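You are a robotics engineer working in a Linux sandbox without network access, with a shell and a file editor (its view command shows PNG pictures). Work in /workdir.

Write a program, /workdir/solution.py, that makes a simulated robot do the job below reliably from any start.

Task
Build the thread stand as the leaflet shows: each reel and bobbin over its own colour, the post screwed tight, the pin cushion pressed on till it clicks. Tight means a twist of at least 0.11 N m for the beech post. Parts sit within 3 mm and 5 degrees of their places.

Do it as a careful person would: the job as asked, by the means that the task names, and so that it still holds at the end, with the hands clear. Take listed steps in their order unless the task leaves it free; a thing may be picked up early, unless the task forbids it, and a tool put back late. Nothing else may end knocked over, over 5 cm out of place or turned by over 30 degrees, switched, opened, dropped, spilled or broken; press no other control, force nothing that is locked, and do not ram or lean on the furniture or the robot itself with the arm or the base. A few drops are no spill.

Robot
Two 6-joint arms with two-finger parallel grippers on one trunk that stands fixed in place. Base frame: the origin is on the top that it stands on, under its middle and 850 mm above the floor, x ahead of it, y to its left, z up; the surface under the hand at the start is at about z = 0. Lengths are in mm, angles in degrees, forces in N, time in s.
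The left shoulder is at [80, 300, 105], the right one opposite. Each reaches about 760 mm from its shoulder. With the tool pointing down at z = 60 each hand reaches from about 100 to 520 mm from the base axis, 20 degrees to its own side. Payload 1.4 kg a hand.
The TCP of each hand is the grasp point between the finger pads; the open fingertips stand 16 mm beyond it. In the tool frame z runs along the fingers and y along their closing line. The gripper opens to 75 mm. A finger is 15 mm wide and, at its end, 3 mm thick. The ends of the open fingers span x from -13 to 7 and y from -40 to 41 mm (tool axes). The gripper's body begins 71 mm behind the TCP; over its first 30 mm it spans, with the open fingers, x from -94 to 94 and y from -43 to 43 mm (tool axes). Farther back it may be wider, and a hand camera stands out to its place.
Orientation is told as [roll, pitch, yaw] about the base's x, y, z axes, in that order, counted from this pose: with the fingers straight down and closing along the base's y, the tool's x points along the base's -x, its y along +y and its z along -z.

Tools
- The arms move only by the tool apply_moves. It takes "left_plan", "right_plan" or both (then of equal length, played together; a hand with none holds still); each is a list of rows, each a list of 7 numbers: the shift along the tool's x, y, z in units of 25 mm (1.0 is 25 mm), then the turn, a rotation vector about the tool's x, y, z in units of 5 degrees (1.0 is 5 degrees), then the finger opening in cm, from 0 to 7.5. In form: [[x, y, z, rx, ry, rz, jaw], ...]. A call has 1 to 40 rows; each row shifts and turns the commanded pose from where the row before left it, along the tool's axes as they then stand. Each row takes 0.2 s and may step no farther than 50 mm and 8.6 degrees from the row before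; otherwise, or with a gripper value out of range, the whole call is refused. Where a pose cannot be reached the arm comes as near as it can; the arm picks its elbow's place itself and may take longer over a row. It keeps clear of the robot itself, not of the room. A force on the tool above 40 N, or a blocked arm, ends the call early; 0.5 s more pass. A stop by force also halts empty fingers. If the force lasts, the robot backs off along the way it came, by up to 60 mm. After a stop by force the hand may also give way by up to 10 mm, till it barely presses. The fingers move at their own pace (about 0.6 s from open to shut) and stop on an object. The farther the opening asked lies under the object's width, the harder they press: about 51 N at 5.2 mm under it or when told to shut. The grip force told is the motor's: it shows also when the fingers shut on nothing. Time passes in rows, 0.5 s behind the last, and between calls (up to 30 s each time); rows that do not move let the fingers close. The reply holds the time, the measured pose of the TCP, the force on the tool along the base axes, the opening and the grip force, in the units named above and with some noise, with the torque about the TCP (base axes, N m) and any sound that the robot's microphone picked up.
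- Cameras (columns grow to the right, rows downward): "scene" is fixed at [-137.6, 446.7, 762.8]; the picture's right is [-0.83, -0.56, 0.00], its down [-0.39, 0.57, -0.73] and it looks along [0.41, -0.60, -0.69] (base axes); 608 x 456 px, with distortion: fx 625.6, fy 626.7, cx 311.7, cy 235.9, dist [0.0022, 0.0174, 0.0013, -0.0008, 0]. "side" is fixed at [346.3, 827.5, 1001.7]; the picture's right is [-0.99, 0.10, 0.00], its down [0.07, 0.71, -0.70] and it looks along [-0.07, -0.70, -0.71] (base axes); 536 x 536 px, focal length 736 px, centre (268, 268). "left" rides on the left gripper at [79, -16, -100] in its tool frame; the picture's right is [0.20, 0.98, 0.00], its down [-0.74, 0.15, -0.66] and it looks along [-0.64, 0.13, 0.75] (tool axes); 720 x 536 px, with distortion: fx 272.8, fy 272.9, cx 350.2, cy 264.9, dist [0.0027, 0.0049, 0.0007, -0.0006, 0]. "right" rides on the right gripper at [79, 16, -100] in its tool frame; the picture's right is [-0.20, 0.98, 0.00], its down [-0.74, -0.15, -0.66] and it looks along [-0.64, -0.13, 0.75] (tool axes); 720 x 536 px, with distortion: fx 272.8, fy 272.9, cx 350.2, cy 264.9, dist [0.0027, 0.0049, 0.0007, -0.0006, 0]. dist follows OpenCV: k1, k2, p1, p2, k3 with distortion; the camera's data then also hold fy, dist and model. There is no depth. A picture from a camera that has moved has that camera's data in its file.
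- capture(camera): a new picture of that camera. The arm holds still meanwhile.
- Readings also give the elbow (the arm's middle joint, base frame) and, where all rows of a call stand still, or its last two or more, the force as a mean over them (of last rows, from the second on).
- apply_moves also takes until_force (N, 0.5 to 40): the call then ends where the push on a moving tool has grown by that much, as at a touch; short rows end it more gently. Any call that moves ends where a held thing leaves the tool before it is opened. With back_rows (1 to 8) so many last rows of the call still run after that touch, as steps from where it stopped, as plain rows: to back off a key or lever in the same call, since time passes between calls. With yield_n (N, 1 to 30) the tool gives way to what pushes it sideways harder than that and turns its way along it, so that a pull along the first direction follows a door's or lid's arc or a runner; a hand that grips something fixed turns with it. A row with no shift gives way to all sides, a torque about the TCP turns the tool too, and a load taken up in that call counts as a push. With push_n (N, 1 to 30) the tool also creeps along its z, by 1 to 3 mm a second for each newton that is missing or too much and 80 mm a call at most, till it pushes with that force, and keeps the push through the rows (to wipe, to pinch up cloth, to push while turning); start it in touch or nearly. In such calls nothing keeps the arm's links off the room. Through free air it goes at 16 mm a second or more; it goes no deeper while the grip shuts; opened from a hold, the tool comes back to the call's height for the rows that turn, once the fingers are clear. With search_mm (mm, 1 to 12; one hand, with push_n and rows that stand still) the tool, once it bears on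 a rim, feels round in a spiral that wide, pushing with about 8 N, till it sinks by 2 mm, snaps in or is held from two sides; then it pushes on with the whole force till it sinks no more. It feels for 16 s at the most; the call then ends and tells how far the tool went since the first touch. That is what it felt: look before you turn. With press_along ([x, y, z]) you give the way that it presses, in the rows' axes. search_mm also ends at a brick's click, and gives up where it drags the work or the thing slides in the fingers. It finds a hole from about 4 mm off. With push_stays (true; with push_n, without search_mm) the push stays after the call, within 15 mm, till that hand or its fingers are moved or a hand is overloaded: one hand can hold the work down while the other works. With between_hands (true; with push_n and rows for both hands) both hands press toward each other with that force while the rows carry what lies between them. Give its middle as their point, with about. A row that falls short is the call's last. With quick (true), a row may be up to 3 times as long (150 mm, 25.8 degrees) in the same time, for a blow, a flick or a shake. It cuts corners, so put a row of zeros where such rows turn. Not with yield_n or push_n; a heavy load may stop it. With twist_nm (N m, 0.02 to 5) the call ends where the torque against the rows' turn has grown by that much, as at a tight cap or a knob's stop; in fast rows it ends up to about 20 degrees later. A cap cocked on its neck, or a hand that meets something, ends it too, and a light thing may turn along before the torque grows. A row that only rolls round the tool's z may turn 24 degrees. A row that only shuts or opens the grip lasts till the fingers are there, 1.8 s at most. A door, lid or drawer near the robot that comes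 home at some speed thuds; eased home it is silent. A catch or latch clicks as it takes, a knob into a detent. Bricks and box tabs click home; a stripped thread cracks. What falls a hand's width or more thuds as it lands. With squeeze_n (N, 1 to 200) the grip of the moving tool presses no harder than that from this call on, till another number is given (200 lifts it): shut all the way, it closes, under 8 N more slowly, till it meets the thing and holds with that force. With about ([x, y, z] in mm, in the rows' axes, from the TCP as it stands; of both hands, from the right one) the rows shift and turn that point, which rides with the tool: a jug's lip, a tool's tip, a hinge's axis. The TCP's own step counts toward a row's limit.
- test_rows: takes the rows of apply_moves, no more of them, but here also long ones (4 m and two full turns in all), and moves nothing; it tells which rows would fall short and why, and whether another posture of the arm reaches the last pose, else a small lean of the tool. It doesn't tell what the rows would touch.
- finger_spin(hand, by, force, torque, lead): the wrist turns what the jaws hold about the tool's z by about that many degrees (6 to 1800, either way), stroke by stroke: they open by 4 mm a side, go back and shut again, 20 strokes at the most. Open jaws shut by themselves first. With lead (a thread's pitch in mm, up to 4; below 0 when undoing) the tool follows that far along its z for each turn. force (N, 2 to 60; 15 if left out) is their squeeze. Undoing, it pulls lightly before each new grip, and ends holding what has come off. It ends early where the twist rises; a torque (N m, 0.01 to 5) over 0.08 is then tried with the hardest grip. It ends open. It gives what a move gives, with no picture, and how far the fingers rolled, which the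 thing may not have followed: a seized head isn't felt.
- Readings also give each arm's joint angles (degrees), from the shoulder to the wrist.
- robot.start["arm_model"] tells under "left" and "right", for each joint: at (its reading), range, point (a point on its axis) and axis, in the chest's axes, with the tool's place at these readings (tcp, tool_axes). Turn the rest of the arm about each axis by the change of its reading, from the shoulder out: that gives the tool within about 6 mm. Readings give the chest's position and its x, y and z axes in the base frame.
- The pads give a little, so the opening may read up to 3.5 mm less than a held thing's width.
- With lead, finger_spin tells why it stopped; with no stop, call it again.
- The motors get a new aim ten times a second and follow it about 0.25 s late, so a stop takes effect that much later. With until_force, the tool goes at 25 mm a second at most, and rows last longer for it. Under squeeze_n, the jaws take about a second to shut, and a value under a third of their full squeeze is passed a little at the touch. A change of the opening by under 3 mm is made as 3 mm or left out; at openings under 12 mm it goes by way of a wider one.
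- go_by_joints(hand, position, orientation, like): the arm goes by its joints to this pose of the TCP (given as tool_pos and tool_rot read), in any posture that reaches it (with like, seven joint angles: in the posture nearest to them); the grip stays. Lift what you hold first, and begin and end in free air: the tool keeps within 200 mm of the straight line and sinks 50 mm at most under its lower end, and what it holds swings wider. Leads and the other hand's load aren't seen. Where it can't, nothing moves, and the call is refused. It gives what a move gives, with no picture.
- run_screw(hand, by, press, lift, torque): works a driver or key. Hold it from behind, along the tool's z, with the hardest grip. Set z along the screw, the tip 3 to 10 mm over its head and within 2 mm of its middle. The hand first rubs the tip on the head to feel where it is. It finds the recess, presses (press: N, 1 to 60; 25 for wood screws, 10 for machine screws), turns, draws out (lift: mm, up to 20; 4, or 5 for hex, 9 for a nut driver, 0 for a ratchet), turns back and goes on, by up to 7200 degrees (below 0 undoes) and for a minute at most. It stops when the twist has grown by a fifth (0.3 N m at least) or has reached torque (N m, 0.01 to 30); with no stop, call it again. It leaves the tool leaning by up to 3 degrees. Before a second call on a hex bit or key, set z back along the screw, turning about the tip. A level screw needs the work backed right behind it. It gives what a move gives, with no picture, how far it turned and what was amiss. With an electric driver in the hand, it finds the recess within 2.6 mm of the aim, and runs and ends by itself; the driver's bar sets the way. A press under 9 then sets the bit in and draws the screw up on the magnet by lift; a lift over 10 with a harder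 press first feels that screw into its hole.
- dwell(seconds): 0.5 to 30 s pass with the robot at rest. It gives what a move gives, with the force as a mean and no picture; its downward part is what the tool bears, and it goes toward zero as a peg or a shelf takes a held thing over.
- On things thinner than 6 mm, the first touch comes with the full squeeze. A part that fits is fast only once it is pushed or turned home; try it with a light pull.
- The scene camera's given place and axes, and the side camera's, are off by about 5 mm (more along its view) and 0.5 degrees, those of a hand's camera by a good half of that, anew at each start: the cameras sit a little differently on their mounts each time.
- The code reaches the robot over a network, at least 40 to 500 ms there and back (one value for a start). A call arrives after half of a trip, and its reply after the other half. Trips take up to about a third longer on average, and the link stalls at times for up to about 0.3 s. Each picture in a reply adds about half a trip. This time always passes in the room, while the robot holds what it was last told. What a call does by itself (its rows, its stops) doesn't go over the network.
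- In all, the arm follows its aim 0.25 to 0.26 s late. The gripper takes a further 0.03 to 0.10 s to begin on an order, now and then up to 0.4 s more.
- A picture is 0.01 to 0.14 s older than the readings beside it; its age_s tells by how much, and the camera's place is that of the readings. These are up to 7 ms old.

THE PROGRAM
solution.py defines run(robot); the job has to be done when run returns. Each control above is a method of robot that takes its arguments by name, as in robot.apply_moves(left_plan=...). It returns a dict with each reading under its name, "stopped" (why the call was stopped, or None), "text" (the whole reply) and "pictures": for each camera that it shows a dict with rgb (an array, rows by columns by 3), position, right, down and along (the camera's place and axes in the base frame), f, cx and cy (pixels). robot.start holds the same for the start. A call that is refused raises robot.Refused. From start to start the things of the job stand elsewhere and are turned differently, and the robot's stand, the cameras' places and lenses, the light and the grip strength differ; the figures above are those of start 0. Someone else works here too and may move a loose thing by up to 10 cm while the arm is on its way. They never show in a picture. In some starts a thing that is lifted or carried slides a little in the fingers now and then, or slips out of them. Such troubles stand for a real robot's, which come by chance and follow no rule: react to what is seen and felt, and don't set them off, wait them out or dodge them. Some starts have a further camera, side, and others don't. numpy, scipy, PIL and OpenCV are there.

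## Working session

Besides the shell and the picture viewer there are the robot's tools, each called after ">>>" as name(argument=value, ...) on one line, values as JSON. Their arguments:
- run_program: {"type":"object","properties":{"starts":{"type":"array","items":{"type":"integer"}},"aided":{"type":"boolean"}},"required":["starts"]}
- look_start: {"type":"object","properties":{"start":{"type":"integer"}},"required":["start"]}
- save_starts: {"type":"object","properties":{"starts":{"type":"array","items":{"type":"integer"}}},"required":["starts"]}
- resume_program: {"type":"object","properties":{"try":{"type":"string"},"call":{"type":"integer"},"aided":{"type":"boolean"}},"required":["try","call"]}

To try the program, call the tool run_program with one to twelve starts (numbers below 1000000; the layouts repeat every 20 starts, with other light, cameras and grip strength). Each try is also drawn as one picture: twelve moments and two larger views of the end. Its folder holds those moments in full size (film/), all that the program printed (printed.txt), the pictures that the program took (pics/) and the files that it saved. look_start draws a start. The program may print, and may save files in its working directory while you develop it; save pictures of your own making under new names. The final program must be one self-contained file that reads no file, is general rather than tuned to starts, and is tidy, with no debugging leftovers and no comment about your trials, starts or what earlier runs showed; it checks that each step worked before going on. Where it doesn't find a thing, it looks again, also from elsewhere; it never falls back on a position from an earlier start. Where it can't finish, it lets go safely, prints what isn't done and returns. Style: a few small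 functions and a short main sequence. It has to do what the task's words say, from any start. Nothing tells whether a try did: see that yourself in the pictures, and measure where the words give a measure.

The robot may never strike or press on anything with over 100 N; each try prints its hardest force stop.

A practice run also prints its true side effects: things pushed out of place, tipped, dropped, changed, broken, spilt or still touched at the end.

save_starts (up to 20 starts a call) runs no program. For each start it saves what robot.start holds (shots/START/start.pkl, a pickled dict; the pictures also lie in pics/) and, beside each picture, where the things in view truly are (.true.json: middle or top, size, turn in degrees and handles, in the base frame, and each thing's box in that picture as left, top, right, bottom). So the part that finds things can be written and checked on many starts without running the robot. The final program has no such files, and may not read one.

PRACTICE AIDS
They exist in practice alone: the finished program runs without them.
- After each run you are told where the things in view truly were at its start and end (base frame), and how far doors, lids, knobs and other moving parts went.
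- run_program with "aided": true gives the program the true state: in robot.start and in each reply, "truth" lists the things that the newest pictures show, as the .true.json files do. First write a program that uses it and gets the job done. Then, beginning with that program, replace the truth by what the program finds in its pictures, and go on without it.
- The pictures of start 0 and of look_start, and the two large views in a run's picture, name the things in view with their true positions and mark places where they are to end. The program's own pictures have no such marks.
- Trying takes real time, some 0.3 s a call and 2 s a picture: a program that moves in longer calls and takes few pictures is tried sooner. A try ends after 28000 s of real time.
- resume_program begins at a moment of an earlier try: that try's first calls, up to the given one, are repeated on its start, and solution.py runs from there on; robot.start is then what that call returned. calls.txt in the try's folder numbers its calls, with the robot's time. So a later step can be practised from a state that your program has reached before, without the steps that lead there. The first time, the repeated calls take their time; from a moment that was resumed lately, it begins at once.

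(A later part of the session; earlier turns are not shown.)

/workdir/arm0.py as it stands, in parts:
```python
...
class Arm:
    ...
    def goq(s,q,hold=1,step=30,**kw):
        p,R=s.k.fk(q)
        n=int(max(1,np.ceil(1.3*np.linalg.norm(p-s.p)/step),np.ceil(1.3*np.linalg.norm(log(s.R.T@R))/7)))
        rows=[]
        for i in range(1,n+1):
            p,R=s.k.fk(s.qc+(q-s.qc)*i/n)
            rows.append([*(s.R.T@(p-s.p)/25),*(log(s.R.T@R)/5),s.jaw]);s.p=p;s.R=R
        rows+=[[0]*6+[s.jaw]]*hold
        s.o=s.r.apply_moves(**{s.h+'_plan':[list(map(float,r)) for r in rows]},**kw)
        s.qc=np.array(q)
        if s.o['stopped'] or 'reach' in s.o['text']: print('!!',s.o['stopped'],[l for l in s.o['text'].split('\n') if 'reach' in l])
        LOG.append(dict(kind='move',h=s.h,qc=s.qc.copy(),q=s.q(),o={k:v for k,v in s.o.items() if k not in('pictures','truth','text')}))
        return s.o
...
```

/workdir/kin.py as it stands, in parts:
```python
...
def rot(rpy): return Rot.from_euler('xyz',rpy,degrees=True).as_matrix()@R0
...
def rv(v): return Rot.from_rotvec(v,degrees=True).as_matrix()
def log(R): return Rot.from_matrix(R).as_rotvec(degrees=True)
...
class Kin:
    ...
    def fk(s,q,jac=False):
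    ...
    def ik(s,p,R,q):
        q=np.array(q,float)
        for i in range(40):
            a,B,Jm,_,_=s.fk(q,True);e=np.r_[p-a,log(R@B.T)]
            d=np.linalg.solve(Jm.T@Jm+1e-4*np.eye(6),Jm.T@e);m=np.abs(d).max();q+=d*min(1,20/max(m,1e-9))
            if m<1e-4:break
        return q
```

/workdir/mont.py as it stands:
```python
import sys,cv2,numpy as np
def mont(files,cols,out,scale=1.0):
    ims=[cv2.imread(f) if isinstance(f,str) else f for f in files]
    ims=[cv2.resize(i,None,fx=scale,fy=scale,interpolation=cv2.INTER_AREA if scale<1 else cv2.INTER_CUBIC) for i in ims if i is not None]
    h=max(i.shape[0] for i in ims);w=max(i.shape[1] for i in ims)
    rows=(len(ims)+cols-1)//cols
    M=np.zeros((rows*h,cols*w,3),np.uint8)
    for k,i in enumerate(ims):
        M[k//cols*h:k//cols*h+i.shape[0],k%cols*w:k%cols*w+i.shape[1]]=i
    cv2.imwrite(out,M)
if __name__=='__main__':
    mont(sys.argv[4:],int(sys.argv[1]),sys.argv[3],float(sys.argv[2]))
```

View /workdir/v/a.png

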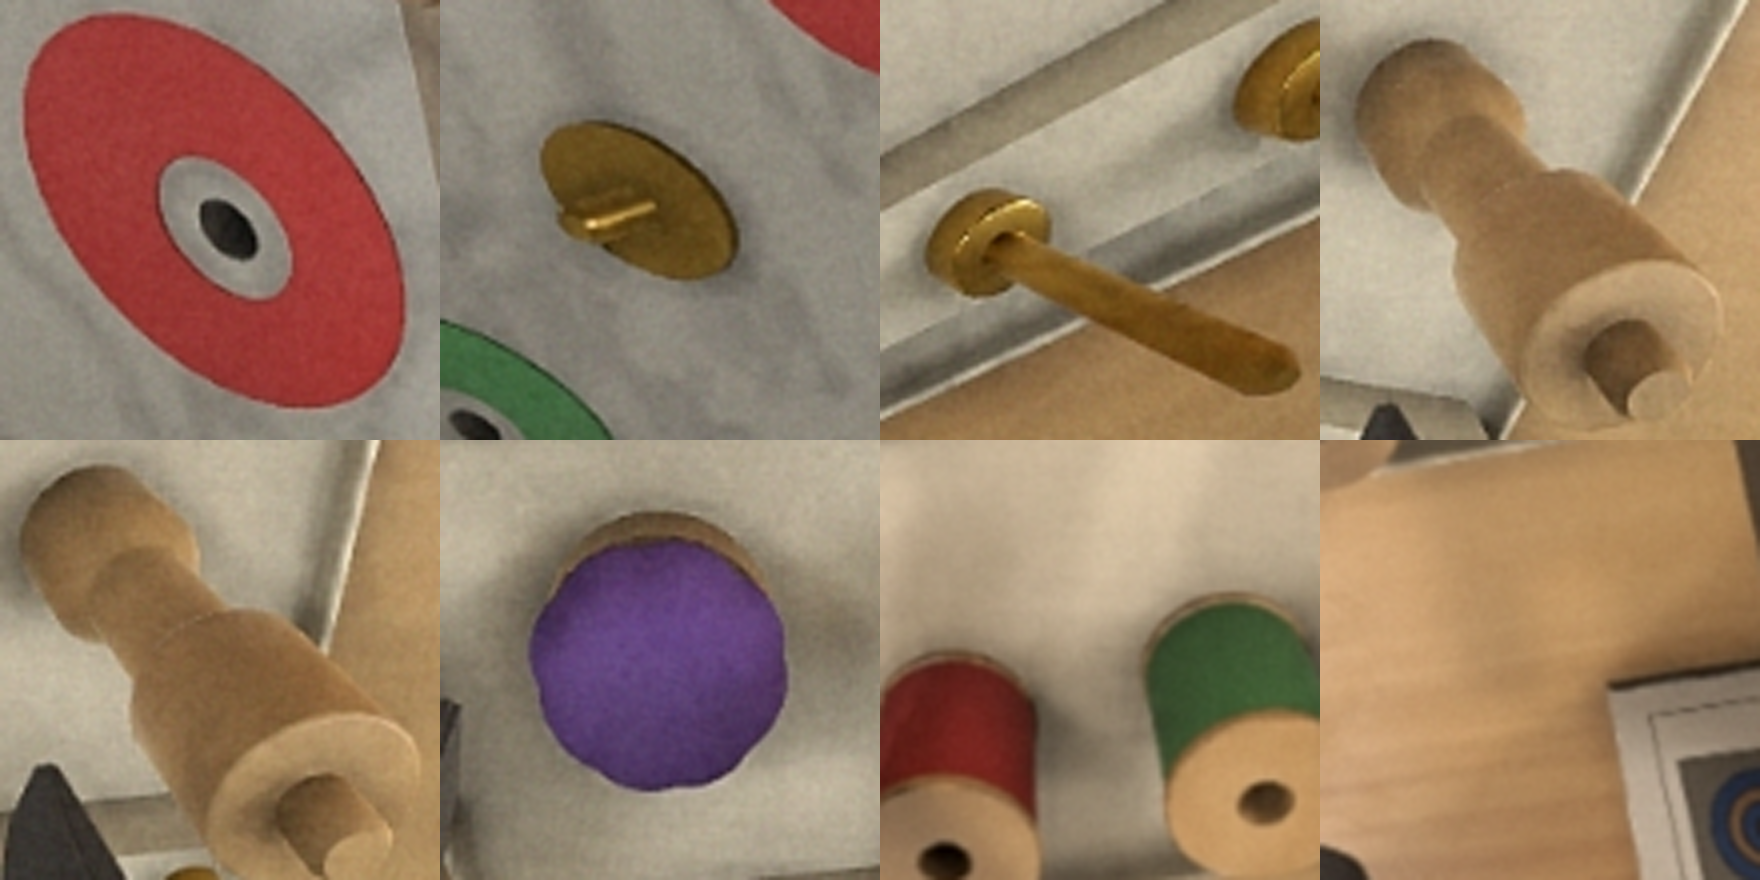

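View /workdir/v/b.png

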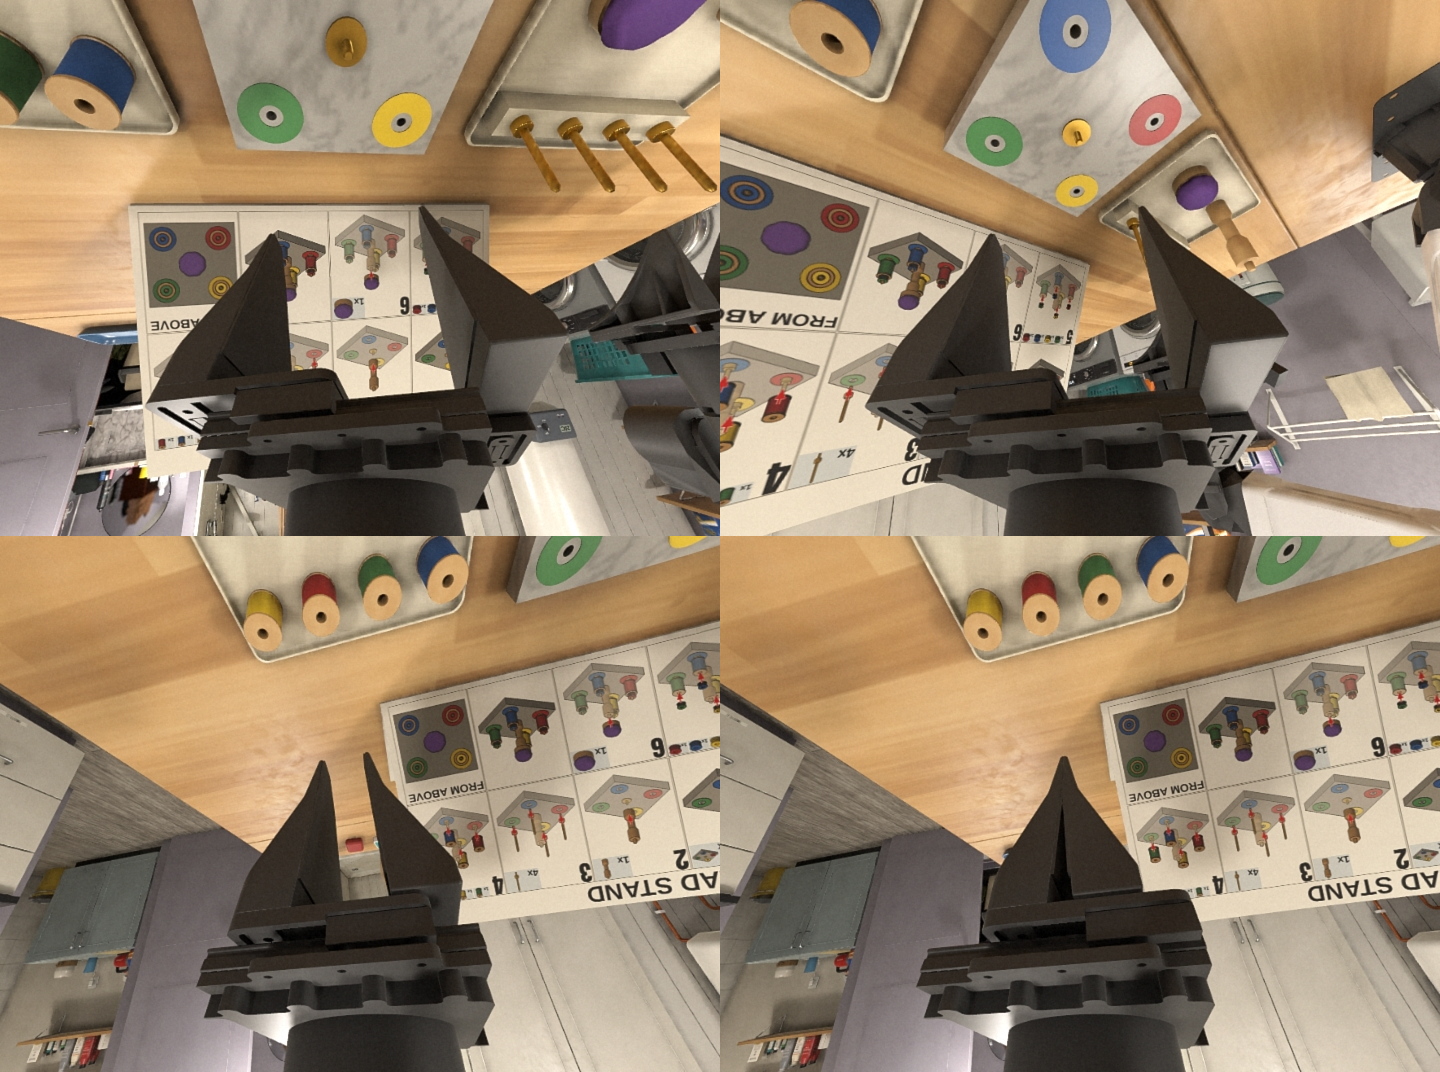

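```bash
cd /workdir; cat > vis0.py <<'E'
import cv2, numpy as np
from scipy.optimize import least_squares
from kin import *
class View:
    def __init__(s,p):
        s.rgb=p['rgb'];s.img=p['rgb'].astype(np.float32)
        s.C=np.array(p['position'],float);u,_,vt=np.linalg.svd(np.array([p['right'],p['down'],p['along']],float).T);s.R=u@vt
        s.f=np.array([p['f'],p.get('fy',p['f'])]);s.c=np.array([p['cx'],p['cy']]);s.d=np.array(p.get('dist',np.zeros(5)),float)
    def px(s,P,C=None,R=None):
        X=(P-(s.C if C is None else C))@(s.R if R is None else R);z=np.maximum(X[...,2],1);x=X[...,0]/z;y=X[...,1]/z
        r=x*x+y*y;k1,k2,p1,p2,k3=s.d;g=1+r*(k1+r*(k2+r*k3))
        return np.stack([x*g+2*p1*x*y+p2*(r+2*x*x),y*g+p1*(r+2*y*y)+2*p2*x*y],-1)*s.f+s.c
    def rays(s,uv):
        K=np.array([[s.f[0],0,s.c[0]],[0,s.f[1],s.c[1]],[0,0,1]])
        n=cv2.undistortPoints(np.asarray(uv,float).reshape(-1,1,2),K,s.d).reshape(-1,2)
        return np.c_[n,np.ones(len(n))]@s.R.T
    def plane(s,uv,z):
        d=s.rays(uv);return s.C+d*((z-s.C[2])/d[:,2:])
    def sample(s,uv,img=None):
        uv=uv.astype(np.float32);return cv2.remap(s.img if img is None else img,uv[...,0],uv[...,1],cv2.INTER_LINEAR,borderValue=(np.nan,)*3)
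HUE={'red':0,'yellow':48,'green':125,'blue':215}
def masks(v):
    h=cv2.cvtColor(cv2.GaussianBlur(v.img,(0,0),.8)/255,cv2.COLOR_RGB2HSV);H,S,V=h[...,0],h[...,1],h[...,2]
    d=lambda a:np.abs((H-a+180)%360-180)
    return {'red':(d(-2)<12)&(S>.35)&(V>.2),'yellow':(d(50)<10)&(S>.5)&(V>.35),'green':(d(120)<40)&(S>.22)&(V>.2),'blue':(d(215)<20)&(S>.25)&(V>.2)}
CORN={'red':(-1,1),'blue':(-1,-1),'green':(1,-1),'yellow':(1,1)}
E
cat > pnp.py <<'E'
from vis0 import *
import sys
np.set_printoptions(precision=2,suppress=True,linewidth=200)
S=52.;ZT=24.;RO=22.;RI=8.
def ringpts(f,yaw,S,RO,RI,n=48):
    a=np.arange(n)*2*np.pi/n;u=np.c_[np.cos(a),np.sin(a),0*a];P=[];N=[];Rz=rv([0,0,yaw])
    for c,k in CORN.items():
        o=np.r_[f[:2],ZT]+Rz@np.r_[np.array(k)*S,0]
        P+=[o+RO*u,o+RI*u[::2]];N+=[u,-u[::2]]
    return np.vstack(P),np.vstack(N)
def edges(v,P,N,L):
    a=v.px(P);T=np.cross(N,[0,0,1]);t=v.px(P+T*.1)-a;n=np.c_[t[:,1],-t[:,0]];n/=np.linalg.norm(n,axis=1)[:,None];n*=np.sign((n*(v.px(P+N*.1)-a)).sum(1))[:,None]
    s=np.arange(-L-3,L+3.01,.5);pr=v.sample(a[:,None]+s[None,:,None]*n[:,None])
    ch=pr.max(2)-pr.min(2);g=np.nan_to_num(ch[:,:-4]-ch[:,4:]);k=np.clip(g[:,4:-4].argmax(1)+6,6,len(s)-7);i=np.arange(len(a))
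    A=pr[i,k-6];B=pr[i,k+6];w=pr[i[:,None],k[:,None]+np.arange(-5,6)]
    al=((w-B[:,None])*(A-B)[:,None]).sum(2)/(((A-B)**2).sum(1)[:,None]+1e-6)
    e=s[k]-2.75+al.sum(1)*.5
    ok=np.isfinite(e)&(g[i,k-2]>20)&(B.max(1)>70)&((B.max(1)-B.min(1))<.3*B.max(1))
    return ok,a+e[:,None]*n,n
def solve(e,f,yaw):
    v=View(e['o']['pictures'][e['c']]);C0,Rc0=v.C.copy(),v.R.copy();m=masks(v);Rz=rv([0,0,yaw]);X=[];U=[]
    for c,k in CORN.items():
        o=np.r_[f[:2],ZT]+Rz@np.r_[np.array(k)*S,0];n,lab,st,cen=cv2.connectedComponentsWithStats(m[c].astype(np.uint8));best=None
        for j in range(1,n):
            if st[j,4]<150 or st[j,1]==0 or st[j,0]==0: continue
            yy,xx=np.nonzero(lab==j);W=v.plane(np.c_[xx,yy],ZT);hull=cv2.convexHull(W[:,:2].astype(np.float32));A=cv2.contourArea(hull);M=cv2.moments(hull)
            if not 1000<A<2300: continue
            w=np.array([M['m10']/A,M['m01']/A,ZT])
            if np.linalg.norm(w-o)<40: best=w
        if best is not None: X.append(o);U.append(v.px(best))
    if len(X)<2: return None
    X=np.array(X);U=np.array(U)
    r=least_squares(lambda x:np.r_[(v.px(X,C0+x[:3],rv(x[3:])@Rc0)-U).ravel(),x[:3]/8,x[3:]/3],np.zeros(6));x=r.x
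    P,N=ringpts(f,yaw,S,RO,RI)
    for L in (8,4,2,2):
        v.C=C0+x[:3];v.R=rv(x[3:])@Rc0;ok,E,n=edges(v,P,N,L)
        r=least_squares(lambda x:np.r_[((v.px(P[ok],C0+x[:3],rv(x[3:])@Rc0)-E[ok])*n[ok]).sum(1),x[:3]/50,x[3:]/30],x,loss='cauchy',f_scale=.15*L);x=r.x
    return dict(v=v,x=x,C0=C0,Rc0=Rc0,ok=ok,E=E,n=n,rms=np.median(np.abs(r.fun)),e=e,nr=(ok.reshape(4,-1).sum(1)>20).sum())
if __name__=='__main__':
  out={}
  for run in sys.argv[1:]:
    log_=pickle.load(open(f'runs/{run}/log.pkl','rb'));res=[]
    for e in log_:
        if e['kind']=='cap' and e['c']==e['h'] and e['w']>70:
            t=[t for t in e['o']['truth'] if 'foot' in t['name']][0];f=np.array(t['centre']);yaw=t['yaw']+90
            r=solve(e,f,yaw)
            if r and r['nr']>=3: res.append(r);r['f']=f;r['yaw']=yaw
    def fun(y):
        P,_=ringpts(f,yaw,S,y[0],y[1])
        return np.concatenate([((r['v'].px(P[r['ok']],r['C0']+y[2+6*i:5+6*i],rv(y[5+6*i:8+6*i])@r['Rc0'])-r['E'][r['ok']])*r['n'][r['ok']]).sum(1) for i,r in enumerate(res)])
    y=least_squares(fun,np.r_[RO,RI,np.concatenate([r['x'] for r in res])],loss='cauchy',f_scale=.3,max_nfev=8)
    print(run,len(res),'RO,RI',y.x[:2],'med',np.median(np.abs(y.fun)))
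    for i,r in enumerate(res):
        r['x']=y.x[2+6*i:8+6*i];r['px']=r.pop('v');r['px'].img=r['px'].rgb=None;r['e']={k:v for k,v in r['e'].items() if k!='o'}
        if run==sys.argv[1]: print(r['e']['h'],r['e']['q'].round(0),r['x'],r['nr'],round(r['rms'],2))
    out[run]=res
  pickle.dump(out,open('pnp.pkl','wb'))
E
time python3 pnp.py 003_start0 003_start17 003_start10
```

```text
003_start0 15 RO,RI [24.28  8.58] med 0.22334613759719774
right [52. 23. 73. 78. 92.  4.] [  7.9  -18.71  23.43  -3.32   5.05  -1.09] 3 0.49
right [45.  1. 93. 69. 88.  7.] [ -2.17 -22.42  21.48  -3.25   5.33  -0.25] 4 1.08
right [ 37.   1.  95.  64.  80. -16.] [  0.09 -22.89  20.02  -2.79   5.91  -0.57] 3 0.95
right [40.  7. 85. 70. 87. -1.] [  1.21 -21.98  20.12  -2.42   5.29  -0.61] 4 1.21
right [ 54.  21.  69.  84.  85. -14.] [  7.35 -21.98  24.72  -3.68   4.52  -1.01] 3 1.16
right [ 53.  19.  70.  84.  87. -21.] [  1.91  18.5   40.42 -11.94   3.38  -1.75] 3 0.61
right [38. 15. 81. 75. 95. 23.] [-1.48  5.15 30.72 -7.58  4.88 -1.65] 3 0.67
left [51. 27. 61. 77. 87. -7.] [ 2.13 17.18 17.6   4.24  1.9   0.43] 3 1.74
left [63. 38. 51. 80. 89. -8.] [ 6.18 14.99 19.8   4.98  2.19  0.31] 3 0.99
left [52. 44. 45. 83. 86. -1.] [ 5.64 15.27 15.94  4.28  1.76  0.88] 3 1.66
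left [52. 21. 78. 63. 89. 11.] [ 2.55 16.24 14.08  4.71  2.8   0.33] 3 0.74
left [63. 32. 62. 74. 99. 18.] [-0.87 12.81 12.5   4.22  1.3   0.14] 3 1.32
left [55. 31. 60. 75. 94. -6.] [ 1.63 16.43 16.    4.32  1.58  0.87] 3 1.56
left [55. 26. 76. 67. 90. -2.] [ 2.72 19.18 13.15  4.45  1.72  0.86] 3 0.96
left [58. 13. 84. 65. 95. 13.] [-1.12 19.31 14.42  4.43  1.85  0.09] 3 1.25
003_start17 16 RO,RI [24.31  8.53] med 0.18362577938666377
003_start10 15 RO,RI [24.37  8.5 ] med 0.2173942497761941
real	0m9.004s
user	0m10.601s
sys	0m0.408s
```

```bash
cd /workdir; cat > t.py <<'E'
from pnp import *
from mont import mont
log_=pickle.load(open('runs/003_start17/log.pkl','rb'));ims=[]
for e in log_:
    if e['kind']=='cap' and e['c']==e['h'] and e['w']>70:
        t=[t for t in e['o']['truth'] if 'foot' in t['name']][0];f=np.array(t['centre']);yaw=t['yaw']+90
        r=solve(e,f,yaw)
        if r and r['nr']>=4:
            v=r['v'];g=np.arange(-100,100,.25);X,Y=np.meshgrid(g,g)
            P=np.stack([X,Y,0*X],-1)@rv([0,0,yaw]).T+np.r_[f[:2],ZT]
            im=np.nan_to_num(v.sample(v.px(P))).astype(np.uint8)[...,::-1].copy()
            for k in range(-90,91,10):
                cv2.line(im,((k+100)*4,395),((k+100)*4,405),(0,0,0));cv2.line(im,(395,(k+100)*4),(405,(k+100)*4),(0,0,0))
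            ims.append(im);print(r['x'],r['rms'])
mont(ims[:2],2,'v/a.png')
E
python3 t.py
```

```text
[-8.17 -5.13 14.13  0.27  1.91 -1.15] 1.249669243353505
[-10.49 -11.17  10.74   0.96   1.67  -1.38] 1.350158124432142
[-8.52 -5.07 12.04  0.15  2.2  -1.15] 1.318822701962017
[-10.78  -7.43  12.25   0.21   1.01  -2.58] 1.3194804889947744
[-12.26 -13.83   8.9    0.87   2.    -0.82] 1.4389761330423696
[ -9.47 -10.23  11.31   0.34   2.25  -0.67] 1.232739852455404
[-7.38 -4.31 14.09 -0.44  1.76 -2.11] 1.1931508140572085
[-13.17  10.26  17.85  -2.24  -0.28  -2.22] 1.2207096582410732
[-11.92  -9.69   8.01   0.08   1.48  -1.59] 1.2456079005380776
```

View /workdir/v/a.png

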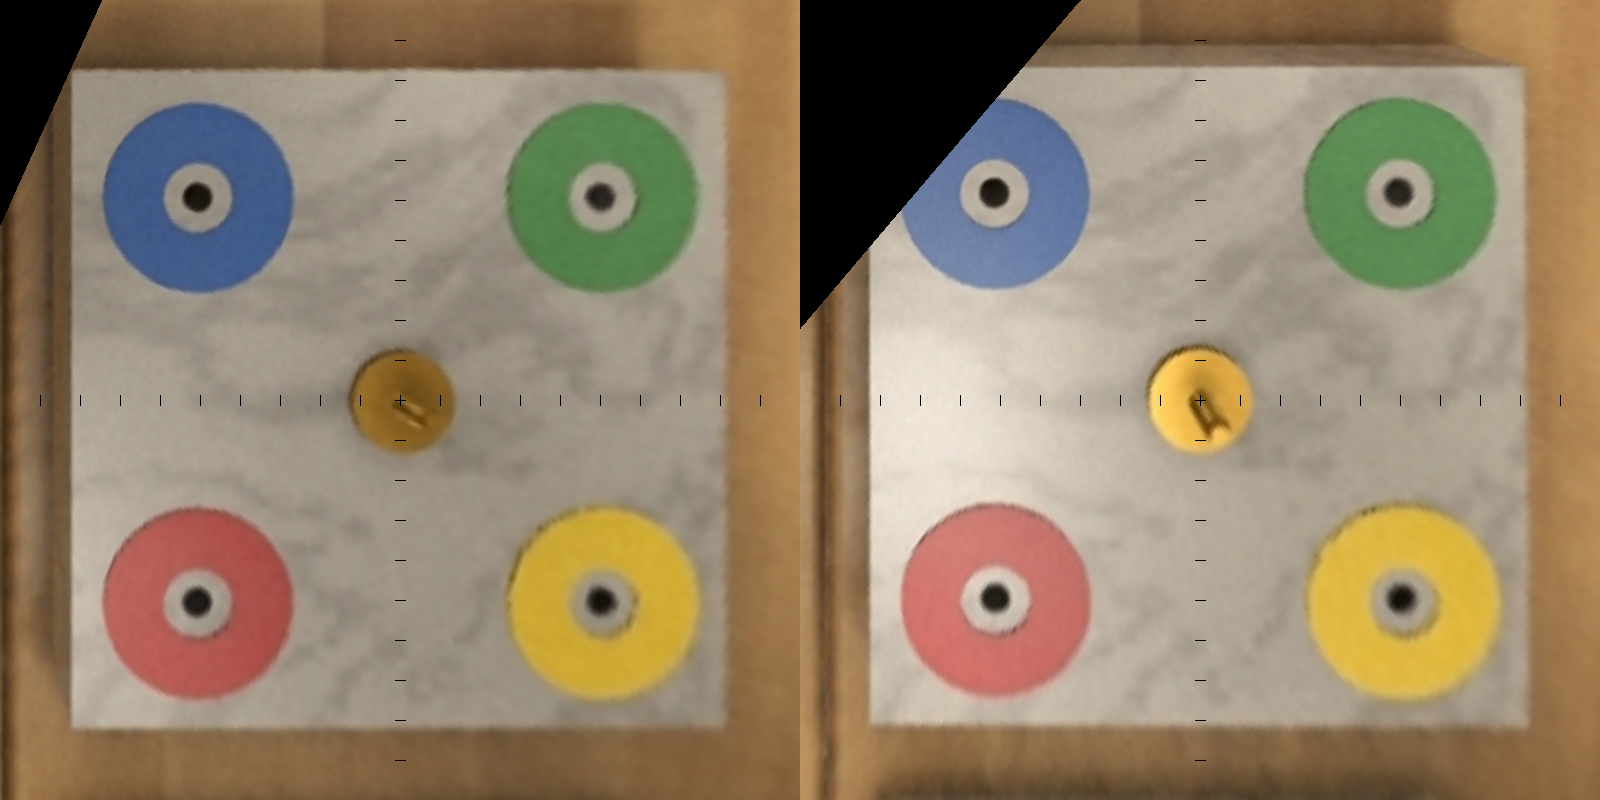

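```bash
cd /workdir; sed -i 's/^S=52.;ZT=24.;RO=22.;RI=8./S=48.;ZT=24.;RO=22.5;RI=8./' pnp.py; python3 pnp.py 003_start0 003_start17 003_start10; cat > t.py <<'E'
from pnp import *
out=pickle.load(open('pnp.pkl','rb'))
for run,res in out.items():
    st=pickle.load(open(f'shots/{run.split("start")[1]}/start.pkl','rb'))
    for h in('right','left'):
        k=Kin(st,h);p0=st['pictures'][h];v0=View(p0);p,R=k.fk(k.at);mC=R.T@(v0.C-p);mR=R.T@v0.R
        print(run,h,mC)
        for r in res:
            if r['e']['h']!=h: continue
            C=r['C0']+r['x'][:3];Rc=rv(r['x'][3:])@r['Rc0'];Rt=Rc@mR.T;pt=C-Rt@mC
            Rr=r['Rc0']@mR.T;pr=r['C0']-Rr@mC
            q=k.ik(pr,Rr,r['e']['q']);qt=k.ik(pt,Rt,q)
            print('  q',q.round(0),'dq',(qt-q).round(1),'dtcp',(pt-pr).round(1),'drot(tool)',log(Rr.T@Rt).round(1),'cmd-q',np.sign(r['e']['qc']-q).astype(int),r['nr'],round(r['rms'],2))
E
python3 t.py
```

```text
003_start0 16 RO,RI [22.52  8.05] med 0.11261549057280856
right [52. 23. 73. 78. 92.  4.] [ 12.21 -14.67   5.18  -3.47   4.51  -1.14] 3 0.1
right [ 37.   1.  95.  64.  80. -16.] [  4.44 -13.42   0.63  -2.45   5.53  -0.68] 3 0.14
right [40.  7. 85. 70. 87. -1.] [  6.65 -13.36   1.36  -2.49   5.16  -0.57] 4 0.13
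right [ 54.  21.  69.  84.  85. -14.] [ 12.71 -16.38   5.18  -3.73   4.47  -1.01] 4 0.1
right [ 53.  19.  70.  84.  87. -21.] [ 12.83 -16.42   3.78  -3.46   4.55  -0.97] 3 0.11
right [38. 15. 81. 75. 95. 23.] [  7.79 -13.04   3.87  -2.32   5.47  -0.64] 3 0.13
left [56. 34. 56. 67. 87. -5.] [ 7.   10.37 -1.1   4.44  1.82  0.6 ] 3 0.13
left [51. 27. 61. 77. 87. -7.] [ 5.7   7.6  -0.47  4.13  1.81  0.44] 3 0.12
left [63. 38. 51. 80. 89. -8.] [ 9.64 10.28  0.04  4.59  1.18  0.61] 3 0.12
left [52. 44. 45. 83. 86. -1.] [8.28 8.05 0.73 4.43 1.78 0.88] 3 0.11
left [52. 21. 78. 63. 89. 11.] [ 7.09  8.91 -1.52  4.39  2.28  0.39] 3 0.1
left [63. 32. 62. 74. 99. 18.] [ 8.72  8.82 -2.29  4.21  1.27  0.13] 3 0.11
left [55. 31. 60. 75. 94. -6.] [ 6.25  8.06 -0.41  4.4   1.66  0.61] 3 0.12
left [54. 10. 84. 65. 86. -7.] [ 5.33 10.57 -0.27  4.8   1.88  0.47] 4 0.11
left [55. 26. 76. 67. 90. -2.] [9.22 9.26 0.25 4.63 1.77 0.64] 3 0.11
left [58. 13. 84. 65. 95. 13.] [ 8.68  9.78 -2.32  4.31  1.73  0.12] 3 0.1
003_start17 20 RO,RI [22.51  8.04] med 0.1214646230098747
003_start10 20 RO,RI [22.53  8.02] med 0.12685770920384565
003_start0 right [ 77.7   16.66 -99.97]
  q [52. 23. 74. 78. 92.  3.] dq [-3.4  2.4 -2.   5.1 -1.3 -2.2] dtcp [  5.6 -21.9  -3.2] drot(tool) [-1.   5.6  1.1] cmd-q [ 1  1 -1  1 -1 -1] 3 0.1
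  q [ 37.   1.  95.  64.  80. -16.] dq [-3.2  2.9 -1.4  4.9 -1.9 -2.1] dtcp [ -1.4 -17.2  -9.5] drot(tool) [-2.6  5.1  2.1] cmd-q [-1  1  1 -1 -1 -1] 3 0.14
  q [40.  7. 85. 70. 87. -1.] dq [-3.1  2.6 -1.5  4.5 -1.9 -2.1] dtcp [  0.4 -17.5  -8.8] drot(tool) [-1.3  5.5  1.3] cmd-q [-1  1 -1  1 -1 -1] 4 0.13
  q [ 54.  21.  69.  84.  85. -15.] dq [-3.7  2.3 -1.8  5.5 -1.4 -2.6] dtcp [  6.6 -23.3  -2.9] drot(tool) [-2.6  5.   1.6] cmd-q [ 1  1 -1  1 -1 -1] 4 0.1
  q [ 53.  19.  70.  84.  88. -21.] dq [-3.8  2.2 -1.6  5.1 -1.6 -2.7] dtcp [  6.7 -22.7  -4. ] drot(tool) [-3.3  4.6  1.4] cmd-q [ 1  1 -1  1  1 -1] 3 0.11
  q [38. 15. 81. 75. 95. 23.] dq [-3.   2.9 -2.2  4.9 -1.6 -2.2] dtcp [ -0.6 -17.7  -5. ] drot(tool) [0.9 5.9 0.3] cmd-q [ 1  1  1 -1 -1  1] 3 0.13
003_start0 left [ 79.38 -16.02 -99.65]
  q [56. 34. 56. 67. 87. -5.] dq [-1.4  2.6 -2.8  4.9  0.7 -1.1] dtcp [  5.8  16.1 -10.1] drot(tool) [-0.7  4.8 -0.4] cmd-q [ 1  1 -1 -1  1  1] 3 0.13
  q [51. 27. 61. 77. 87. -7.] dq [-1.1  2.4 -2.   4.   1.  -1. ] dtcp [ 3.8 13.8 -8.1] drot(tool) [-0.7  4.5 -0.3] cmd-q [-1 -1  1  1 -1 -1] 3 0.12
  q [64. 38. 50. 80. 89. -8.] dq [-1.7  2.1 -1.7  4.2  0.9 -1.2] dtcp [ 8.8 17.6 -7.7] drot(tool) [-0.4  4.7 -0.5] cmd-q [ 1  1 -1  1  1 -1] 3 0.12
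  q [52. 44. 44. 83. 86. -1.] dq [-1.4  3.9 -5.2  5.9  1.3 -0.7] dtcp [ 6.5 16.  -6.3] drot(tool) [-1.4  4.6 -1. ] cmd-q [ 1  1 -1  1 -1 -1] 3 0.11
  q [52. 21. 78. 63. 89. 11.] dq [-1.5  2.6 -2.   4.2  0.7 -1.3] dtcp [ 4.4 15.4 -9.4] drot(tool) [-1.9  4.6 -0.2] cmd-q [ 1 -1  1 -1  1  1] 3 0.1
  q [63. 32. 62. 74. 99. 18.] dq [-1.4  2.  -1.3  3.3  0.6 -1.5] dtcp [ 7.1 14.8 -7.9] drot(tool) [-2.1  3.8  0.7] cmd-q [-1  1 -1  1  1  1] 3 0.11
  q [55. 31. 60. 75. 94. -6.] dq [-1.2  2.4 -2.   4.   1.1 -0.8] dtcp [ 4.7 15.  -7.9] drot(tool) [-0.8  4.7  0. ] cmd-q [-1 -1 -1  1 -1 -1] 3 0.12
  q [55. 10. 84. 65. 86. -7.] dq [-1.5  2.  -0.9  3.9  0.9 -1.4] dtcp [ 3.8 16.9 -9.7] drot(tool) [-0.7  5.1 -0.3] cmd-q [-1 -1 -1 -1 -1 -1] 4 0.11
  q [55. 26. 76. 67. 90. -2.] dq [-1.7  2.7 -2.1  4.3  1.1 -1.3] dtcp [ 7.3 17.  -7.3] drot(tool) [-1.1  4.8 -0.4] cmd-q [ 1 -1  1 -1 -1 -1] 3 0.11
  q [58. 13. 84. 66. 95. 13.] dq [-1.8  2.  -0.8  3.1  0.4 -1.9] dtcp [ 6.6 15.5 -9.4] drot(tool) [-1.8  4.3  0.5] cmd-q [ 1 -1  1  1  1  1] 3 0.1
003_start17 right [ 79.49  15.87 -99.78]
  q [52. 25. 71. 79. 92.  3.] dq [-0.9  0.4 -0.1  0.9 -1.1  1.3] dtcp [-0.7 -3.2 -1.7] drot(tool) [-0.9  1.2  2.1] cmd-q [ 1  1 -1  1 -1 -1] 3 0.09
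  q [45.  2. 92. 69. 87.  7.] dq [-0.5  0.3 -0.2  1.1 -1.   1.1] dtcp [-3.1 -1.3 -0.7] drot(tool) [-0.7  1.3  1.6] cmd-q [-1 -1  1 -1 -1  1] 4 0.13
  q [ 38.   2.  94.  65.  80. -16.] dq [-0.7  0.1  0.   1.1 -1.3  1. ] dtcp [-4.3 -2.2 -0.8] drot(tool) [-1.3  0.8  1.9] cmd-q [-1  1  1 -1 -1 -1] 4 0.15
  q [ 52.  -1. 101.  58.  93.  19.] dq [-0.8  0.1  0.3  0.9 -1.2  0.9] dtcp [-2.3 -3.5 -2.6] drot(tool) [-0.4  1.5  1.6] cmd-q [ 1 -1  1 -1  1  1] 4 0.15
  q [41.  7. 84. 70. 87. -1.] dq [-0.4  0.2 -0.1  1.  -1.1  1.3] dtcp [-3.7 -1.2 -0.9] drot(tool) [-0.9  1.1  1.8] cmd-q [-1  1 -1  1 -1 -1] 4 0.13
  q [ 54.  22.  68.  84.  85. -14.] dq [-0.8  0.4 -0.2  1.1 -1.   1.4] dtcp [-1.2 -3.8 -1.3] drot(tool) [-1.2  1.   2.3] cmd-q [-1  1 -1  1 -1 -1] 4 0.12
  q [ 42. -12. 105.  59.  80. -18.] dq [-0.9 -0.2  0.4  1.1 -1.6  0.8] dtcp [-5.1 -3.5 -2.5] drot(tool) [-1.5  0.8  1.8] cmd-q [-1 -1  1 -1 -1 -1] 4 0.17
  q [ 42. -12. 109.  55.  87. -10.] dq [-1.  -0.   0.2  1.1 -1.7  0.8] dtcp [-4.4 -3.2 -2.4] drot(tool) [-1.4  1.   1.7] cmd-q [-1 -1  1 -1  1  1] 4 0.18
  q [ 54.  20.  69.  86.  88. -20.] dq [-0.9  0.5 -0.3  1.2 -1.4  1.3] dtcp [-2.3 -3.3 -1.1] drot(tool) [-1.7  0.8  2.2] cmd-q [ 1  1 -1  1  1 -1] 4 0.11
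  q [38. 16. 80. 75. 95. 23.] dq [-0.6  0.7 -0.8  1.2 -0.8  1.4] dtcp [-0.8 -0.8 -0.1] drot(tool) [-0.2  1.3  1.9] cmd-q [ 1  1  1 -1 -1  1] 4 0.11
  q [ 53.   2.  99.  57.  87. -10.] dq [-1.   0.   0.4  1.  -1.2  1. ] dtcp [-2.6 -5.5 -2.9] drot(tool) [-1.1  1.2  2. ] cmd-q [ 1 -1  1 -1 -1 -1] 4 0.15
003_start17 left [ 77.92 -16.7  -99.77]
  q [51. 27. 61. 76. 87. -7.] dq [ 0.7 -0.2  0.6 -0.4  1.4  2.4] dtcp [-2.6 -1.  -1.3] drot(tool) [-1.2  0.2 -1.8] cmd-q [-1 -1  1  1 -1 -1] 3 0.1
  q [63. 37. 52. 79. 89. -8.] dq [ 0.4 -0.5  1.3 -0.8  1.1  2.5] dtcp [-2.  -0.  -1.7] drot(tool) [-1.   0.  -2.1] cmd-q [ 1  1 -1  1  1 -1] 3 0.09
  q [51. 43. 45. 84. 86. -2.] dq [ 0.3  0.1  0.2 -0.1  1.4  2.4] dtcp [ 0.   0.2 -1.5] drot(tool) [-1.3  0.2 -2.2] cmd-q [ 1  1 -1  1 -1 -1] 3 0.12
  q [51. 21. 78. 63. 89. 11.] dq [ 0.2  0.2 -0.   0.3  1.1  2.2] dtcp [-0.6  0.4 -1.1] drot(tool) [-1.1  0.2 -2. ] cmd-q [ 1 -1  1 -1  1  1] 3 0.11
  q [62. 31. 63. 74. 99. 18.] dq [ 0.4  0.   0.3 -0.   1.   2.3] dtcp [-1.8 -0.7 -1.2] drot(tool) [-0.9 -0.1 -1.8] cmd-q [ 1  1 -1  1  1  1] 3 0.11
  q [54. 31. 60. 76. 94. -7.] dq [ 0.7 -0.2  0.7 -0.4  1.3  2.5] dtcp [-3.3 -1.5 -1.5] drot(tool) [-1.1  0.1 -1.8] cmd-q [ 1 -1 -1  1 -1 -1] 3 0.11
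  q [54. 10. 84. 65. 86. -7.] dq [ 0.8 -0.2  0.4 -0.1  1.5  2.5] dtcp [-2.9 -0.2 -0.7] drot(tool) [-1.2  0.2 -1.8] cmd-q [-1 -1  1 -1 -1 -1] 4 0.09
  q [54. 26. 77. 66. 89. -2.] dq [ 0.3  0.1  0.2 -0.1  1.3  2.5] dtcp [-0.6  0.2 -1.5] drot(tool) [-1.2  0.2 -2.1] cmd-q [ 1 -1  1 -1 -1 -1] 3 0.12
  q [58. 13. 84. 65. 95. 13.] dq [0.3 0.1 0.1 0.2 1.  2.3] dtcp [-1.1 -0.  -0.8] drot(tool) [-0.9  0.1 -2. ] cmd-q [ 1 -1  1  1  1  1] 3 0.09
003_start10 right [  77.78   16.55 -100.01]
  q [43. 13. 87. 75. 92.  3.] dq [ 0.7 -1.1  2.1 -1.3  0.7  5.4] dtcp [-5.8  2.2 -3.2] drot(tool) [ 0.6 -0.5  4.8] cmd-q [ 1  1 -1  1 -1 -1] 3 0.1
  q [ 33.  -8. 101.  70.  87.   6.] dq [ 1.4 -1.3  1.5 -0.7  1.1  5.4] dtcp [-6.6  4.  -1.7] drot(tool) [ 0.7 -0.5  4.1] cmd-q [-1 -1  1 -1 -1  1] 4 0.12
  q [ 26.  -6. 102.  66.  80. -16.] dq [ 0.9 -1.7  1.9 -0.8  1.   5.2] dtcp [-8.2  1.9 -1.8] drot(tool) [ 0.8 -0.2  4.2] cmd-q [-1 -1  1 -1 -1 -1] 4 0.15
  q [ 43. -12. 111.  60.  93.  19.] dq [ 1.2 -1.1  1.5 -0.8  0.9  5.4] dtcp [-5.8  3.6 -2.4] drot(tool) [ 0.3 -0.6  4.3] cmd-q [ 1 -1  1 -1  1  1] 3 0.13
  q [30. -1. 93. 69. 87. -2.] dq [ 1.2 -1.4  1.9 -1.   1.2  5.5] dtcp [-7.   4.2 -2.1] drot(tool) [ 0.8 -0.5  4.3] cmd-q [ 1  1 -1  1 -1 -1] 3 0.14
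  q [ 46.  10.  84.  80.  85. -15.] dq [ 0.8 -1.1  1.9 -1.1  1.   5.5] dtcp [-6.7  1.  -2.6] drot(tool) [ 0.9 -0.   4.6] cmd-q [ 1  1 -1  1 -1 -1] 4 0.12
  q [ 30. -21. 111.  61.  80. -19.] dq [ 1.4 -1.8  1.8 -0.4  1.4  5.3] dtcp [-9.2  1.1 -2.5] drot(tool) [ 0.8 -0.1  4. ] cmd-q [-1 -1  1 -1 -1 -1] 4 0.18
  q [ 30. -21. 115.  57.  86. -11.] dq [ 1.1 -1.7  1.8 -0.6  1.2  5.2] dtcp [-8.   1.7 -2.6] drot(tool) [ 0.7 -0.4  4.2] cmd-q [ 1 -1  1 -1  1  1] 4 0.16
  q [ 44.   8.  85.  82.  88. -21.] dq [ 0.7 -1.1  1.8 -0.9  0.7  5.4] dtcp [-7.2  0.6 -2.2] drot(tool) [ 0.6 -0.   4.7] cmd-q [ 1  1 -1  1  1 -1] 4 0.12
  q [28.  7. 91. 74. 95. 23.] dq [ 0.9 -1.1  1.8 -1.1  1.   5.4] dtcp [-3.6  4.4 -2.3] drot(tool) [ 0.5 -0.9  4.6] cmd-q [ 1  1  1 -1 -1  1] 3 0.1
003_start10 left [  79.36  -16.28 -100.  ]
  q [64. 30. 64. 64. 93. 10.] dq [ 1.5  0.1  1.6 -3.3  2.1 -1. ] dtcp [-1.3 -9.8 -5.9] drot(tool) [-1.2 -2.   2.3] cmd-q [ 1 -1  1 -1  1  1] 3 0.12
  q [57. 35. 56. 70. 90. 11.] dq [ 1.7 -0.3  1.9 -3.4  2.3 -0.9] dtcp [ -1.1 -10.2  -4.8] drot(tool) [-1.3 -2.2  2.4] cmd-q [-1  1 -1  1 -1  1] 3 0.11
  q [59. 25. 65. 69. 86. -6.] dq [ 1.7 -0.5  2.3 -3.9  2.5 -0.5] dtcp [ -0.4 -10.   -5.2] drot(tool) [-2.  -1.8  2.2] cmd-q [ 1 -1  1 -1 -1 -1] 3 0.11
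  q [60. 40. 51. 75. 88. -2.] dq [ 1.7 -0.6  2.5 -3.9  1.9 -0.7] dtcp [ -2.4 -10.7  -6.1] drot(tool) [-1.5 -1.9  2.3] cmd-q [-1  1  1  1  1 -1] 3 0.1
  q [65. 39. 50. 66. 88. -4.] dq [ 1.7 -0.3  2.6 -4.1  2.5 -0.7] dtcp [ -2.7 -10.5  -6.8] drot(tool) [-1.9 -1.6  2.2] cmd-q [ 1 -1  1 -1  1 -1] 3 0.15
  q [ 52.  38.  50.  67.  82. -11.] dq [ 1.9 -0.7  2.6 -4.   2.7 -0.6] dtcp [ -1.9 -11.4  -4.3] drot(tool) [-2.2 -1.5  2.6] cmd-q [ 1 -1  1 -1 -1 -1] 3 0.17
  q [63. 28. 64. 70. 95. 13.] dq [ 1.7 -0.   1.7 -3.4  2.  -0.8] dtcp [ -1.6 -10.2  -5.7] drot(tool) [-1.  -2.2  2.1] cmd-q [ 1 -1  1  1  1  1] 3 0.11
  q [63. 48. 32. 84. 90. 16.] dq [ 1.4 -1.1  3.7 -4.5  2.2 -0.9] dtcp [-0.6 -9.9 -6.4] drot(tool) [-1.3 -2.3  2.2] cmd-q [ 1  1 -1  1 -1  1] 3 0.1
  q [61. 34. 62. 69. 93. 19.] dq [ 1.8  0.   1.7 -3.4  2.  -0.9] dtcp [ -3.1 -10.7  -6.8] drot(tool) [-0.8 -2.2  2.5] cmd-q [-1 -1  1 -1  1  1] 4 0.14
  q [62. 42. 42. 77. 86.  5.] dq [ 1.6 -1.2  3.8 -4.8  2.3 -0.7] dtcp [ -1.3 -10.3  -6. ] drot(tool) [-1.6 -2.3  2.3] cmd-q [ 1  1  1 -1 -1 -1] 4 0.1
```

```bash
cd /workdir; cat > t.py <<'E'
from pnp import *
from mont import mont
ims=[]
for s in range(20):
    st=pickle.load(open(f'shots/{s}/start.pkl','rb'));o=[s]
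    for h in('right','left'):
        v0=View(st['pictures'][h]);p=np.array(st[h+'_tool_pos']);R=rot(st[h+'_tool_rot']);mC=R.T@(v0.C-p);mR=R.T@v0.R
        o+=[mC.round(1),mR[:,2].round(3).tolist(),v0.f[0].round(1).item(),v0.c,v0.d[:2].tolist()] if h=='right' else [mC.round(1)]
        if h=='right' and s<12:
            im=v0.rgb[...,::-1].copy();im=cv2.resize(im[190:290,240:460],None,fx=2,fy=2,interpolation=cv2.INTER_CUBIC)
            for y in(-37.5,37.5):
                u=(v0.px(p+R@np.array([0,y,16]))-[240,190]+.25)*2;cv2.drawMarker(im,tuple(np.round(u).astype(int)),(0,255,0),cv2.MARKER_CROSS,9)
            ims.append(im)
    if s<10: print(*o)
mont(ims,4,'v/a.png')
E
python3 t.py
```

```text
0 [  77.9   16.6 -100. ] [-0.644, -0.134, 0.753] 272.8 [350.2 264.9] [0.0027, 0.0049] [ 79.5 -16.  -99.7]
1 [ 79.5  15.7 -99.9] [-0.642, -0.134, 0.755] 272.8 [350.2 264.9] [0.0027, 0.0049] [ 77.9 -16.3 -99.7]
2 [  79.5   15.6 -100. ] [-0.642, -0.133, 0.755] 272.8 [350.2 264.9] [0.0027, 0.0049] [  77.7  -16.2 -100. ]
3 [ 78.4  17.4 -99.9] [-0.642, -0.133, 0.755] 272.8 [350.2 264.9] [0.0027, 0.0049] [  79.4  -17.3 -100.2]
4 [  77.9   16.3 -100.1] [-0.643, -0.134, 0.754] 272.8 [350.2 264.9] [0.0027, 0.0049] [ 79.4 -16.1 -99.8]
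5 [  78.2   16.4 -100.1] [-0.643, -0.133, 0.754] 272.8 [350.2 264.9] [0.0027, 0.0049] [  79.3  -15.7 -100.1]
6 [  79.3   17.  -100. ] [-0.643, -0.133, 0.754] 272.8 [350.2 264.9] [0.0027, 0.0049] [ 78.7 -17.4 -99.9]
7 [ 78.4  17.4 -99.7] [-0.644, -0.133, 0.754] 272.8 [350.2 264.9] [0.0027, 0.0049] [ 79.  -17.2 -99.4]
8 [ 79.2  15.4 -99.7] [-0.643, -0.134, 0.754] 272.8 [350.2 264.9] [0.0027, 0.0049] [ 77.8 -15.8 -99.8]
9 [  79.    17.3 -100.2] [-0.642, -0.132, 0.755] 272.8 [350.2 264.9] [0.0027, 0.0049] [ 79.  -17.2 -99.7]
```

View /workdir/v/a.png

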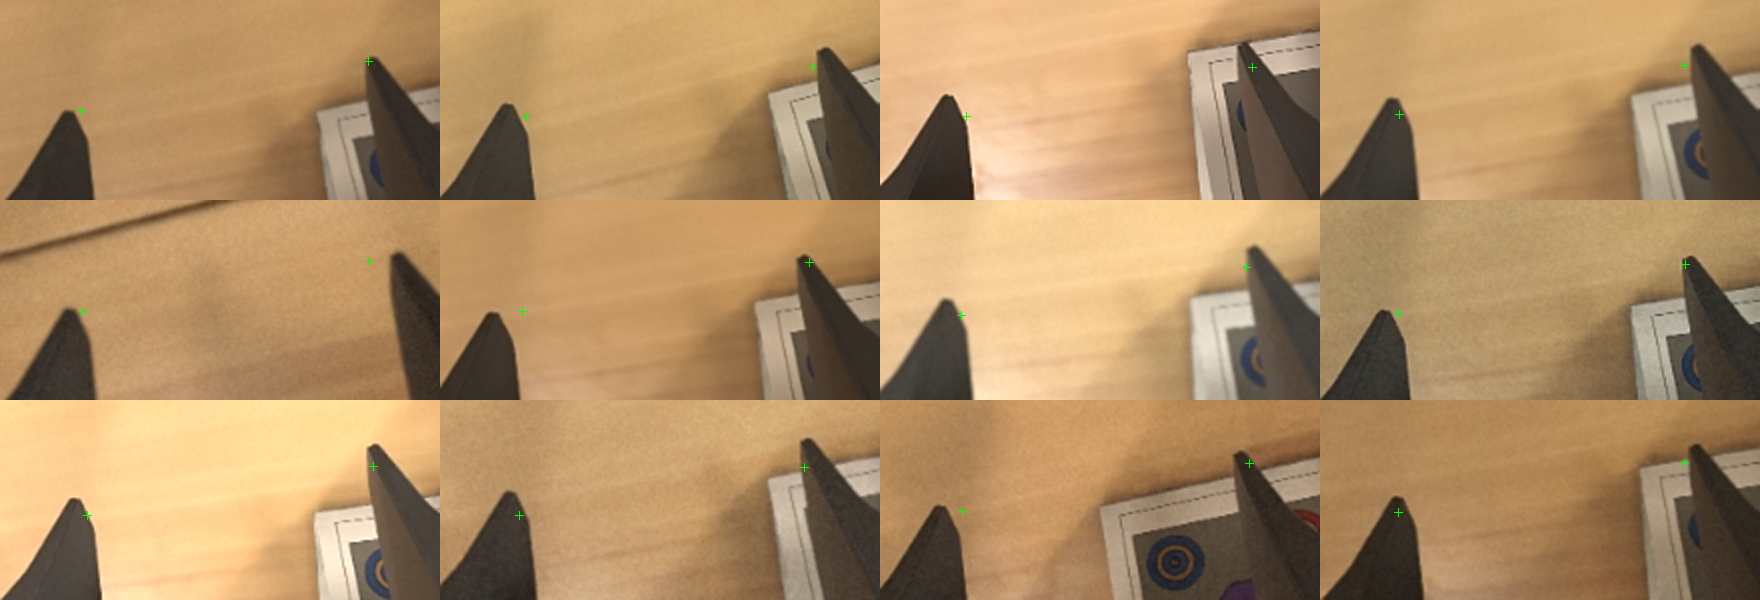

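```bash
cd /workdir; python3 - <<'E'
import cv2,glob,numpy as np
from mont import mont
ims=[]
for h in('right','left'):
  fs=sorted(glob.glob(f'runs/003_start17/pics/*{h}.png'))
  for f in (fs[-6],fs[-4]):
    im=cv2.imread(f)[190:470,120:600];im=(255*(im/255.)**.6).astype(np.uint8);ims.append(im)
mont(ims,2,'v/a.png',1.9)
fs=sorted(glob.glob(f'runs/003_start*/pics/*s[ci]*.png'));print(len(fs))
ims=[(255*(cv2.imread(f)/255.)**.7).astype(np.uint8) for f in fs if 'start10' in f and '000' not in f][:4]
mont(ims,2,'v/b.png',1.3)
E
```

```text
30
```

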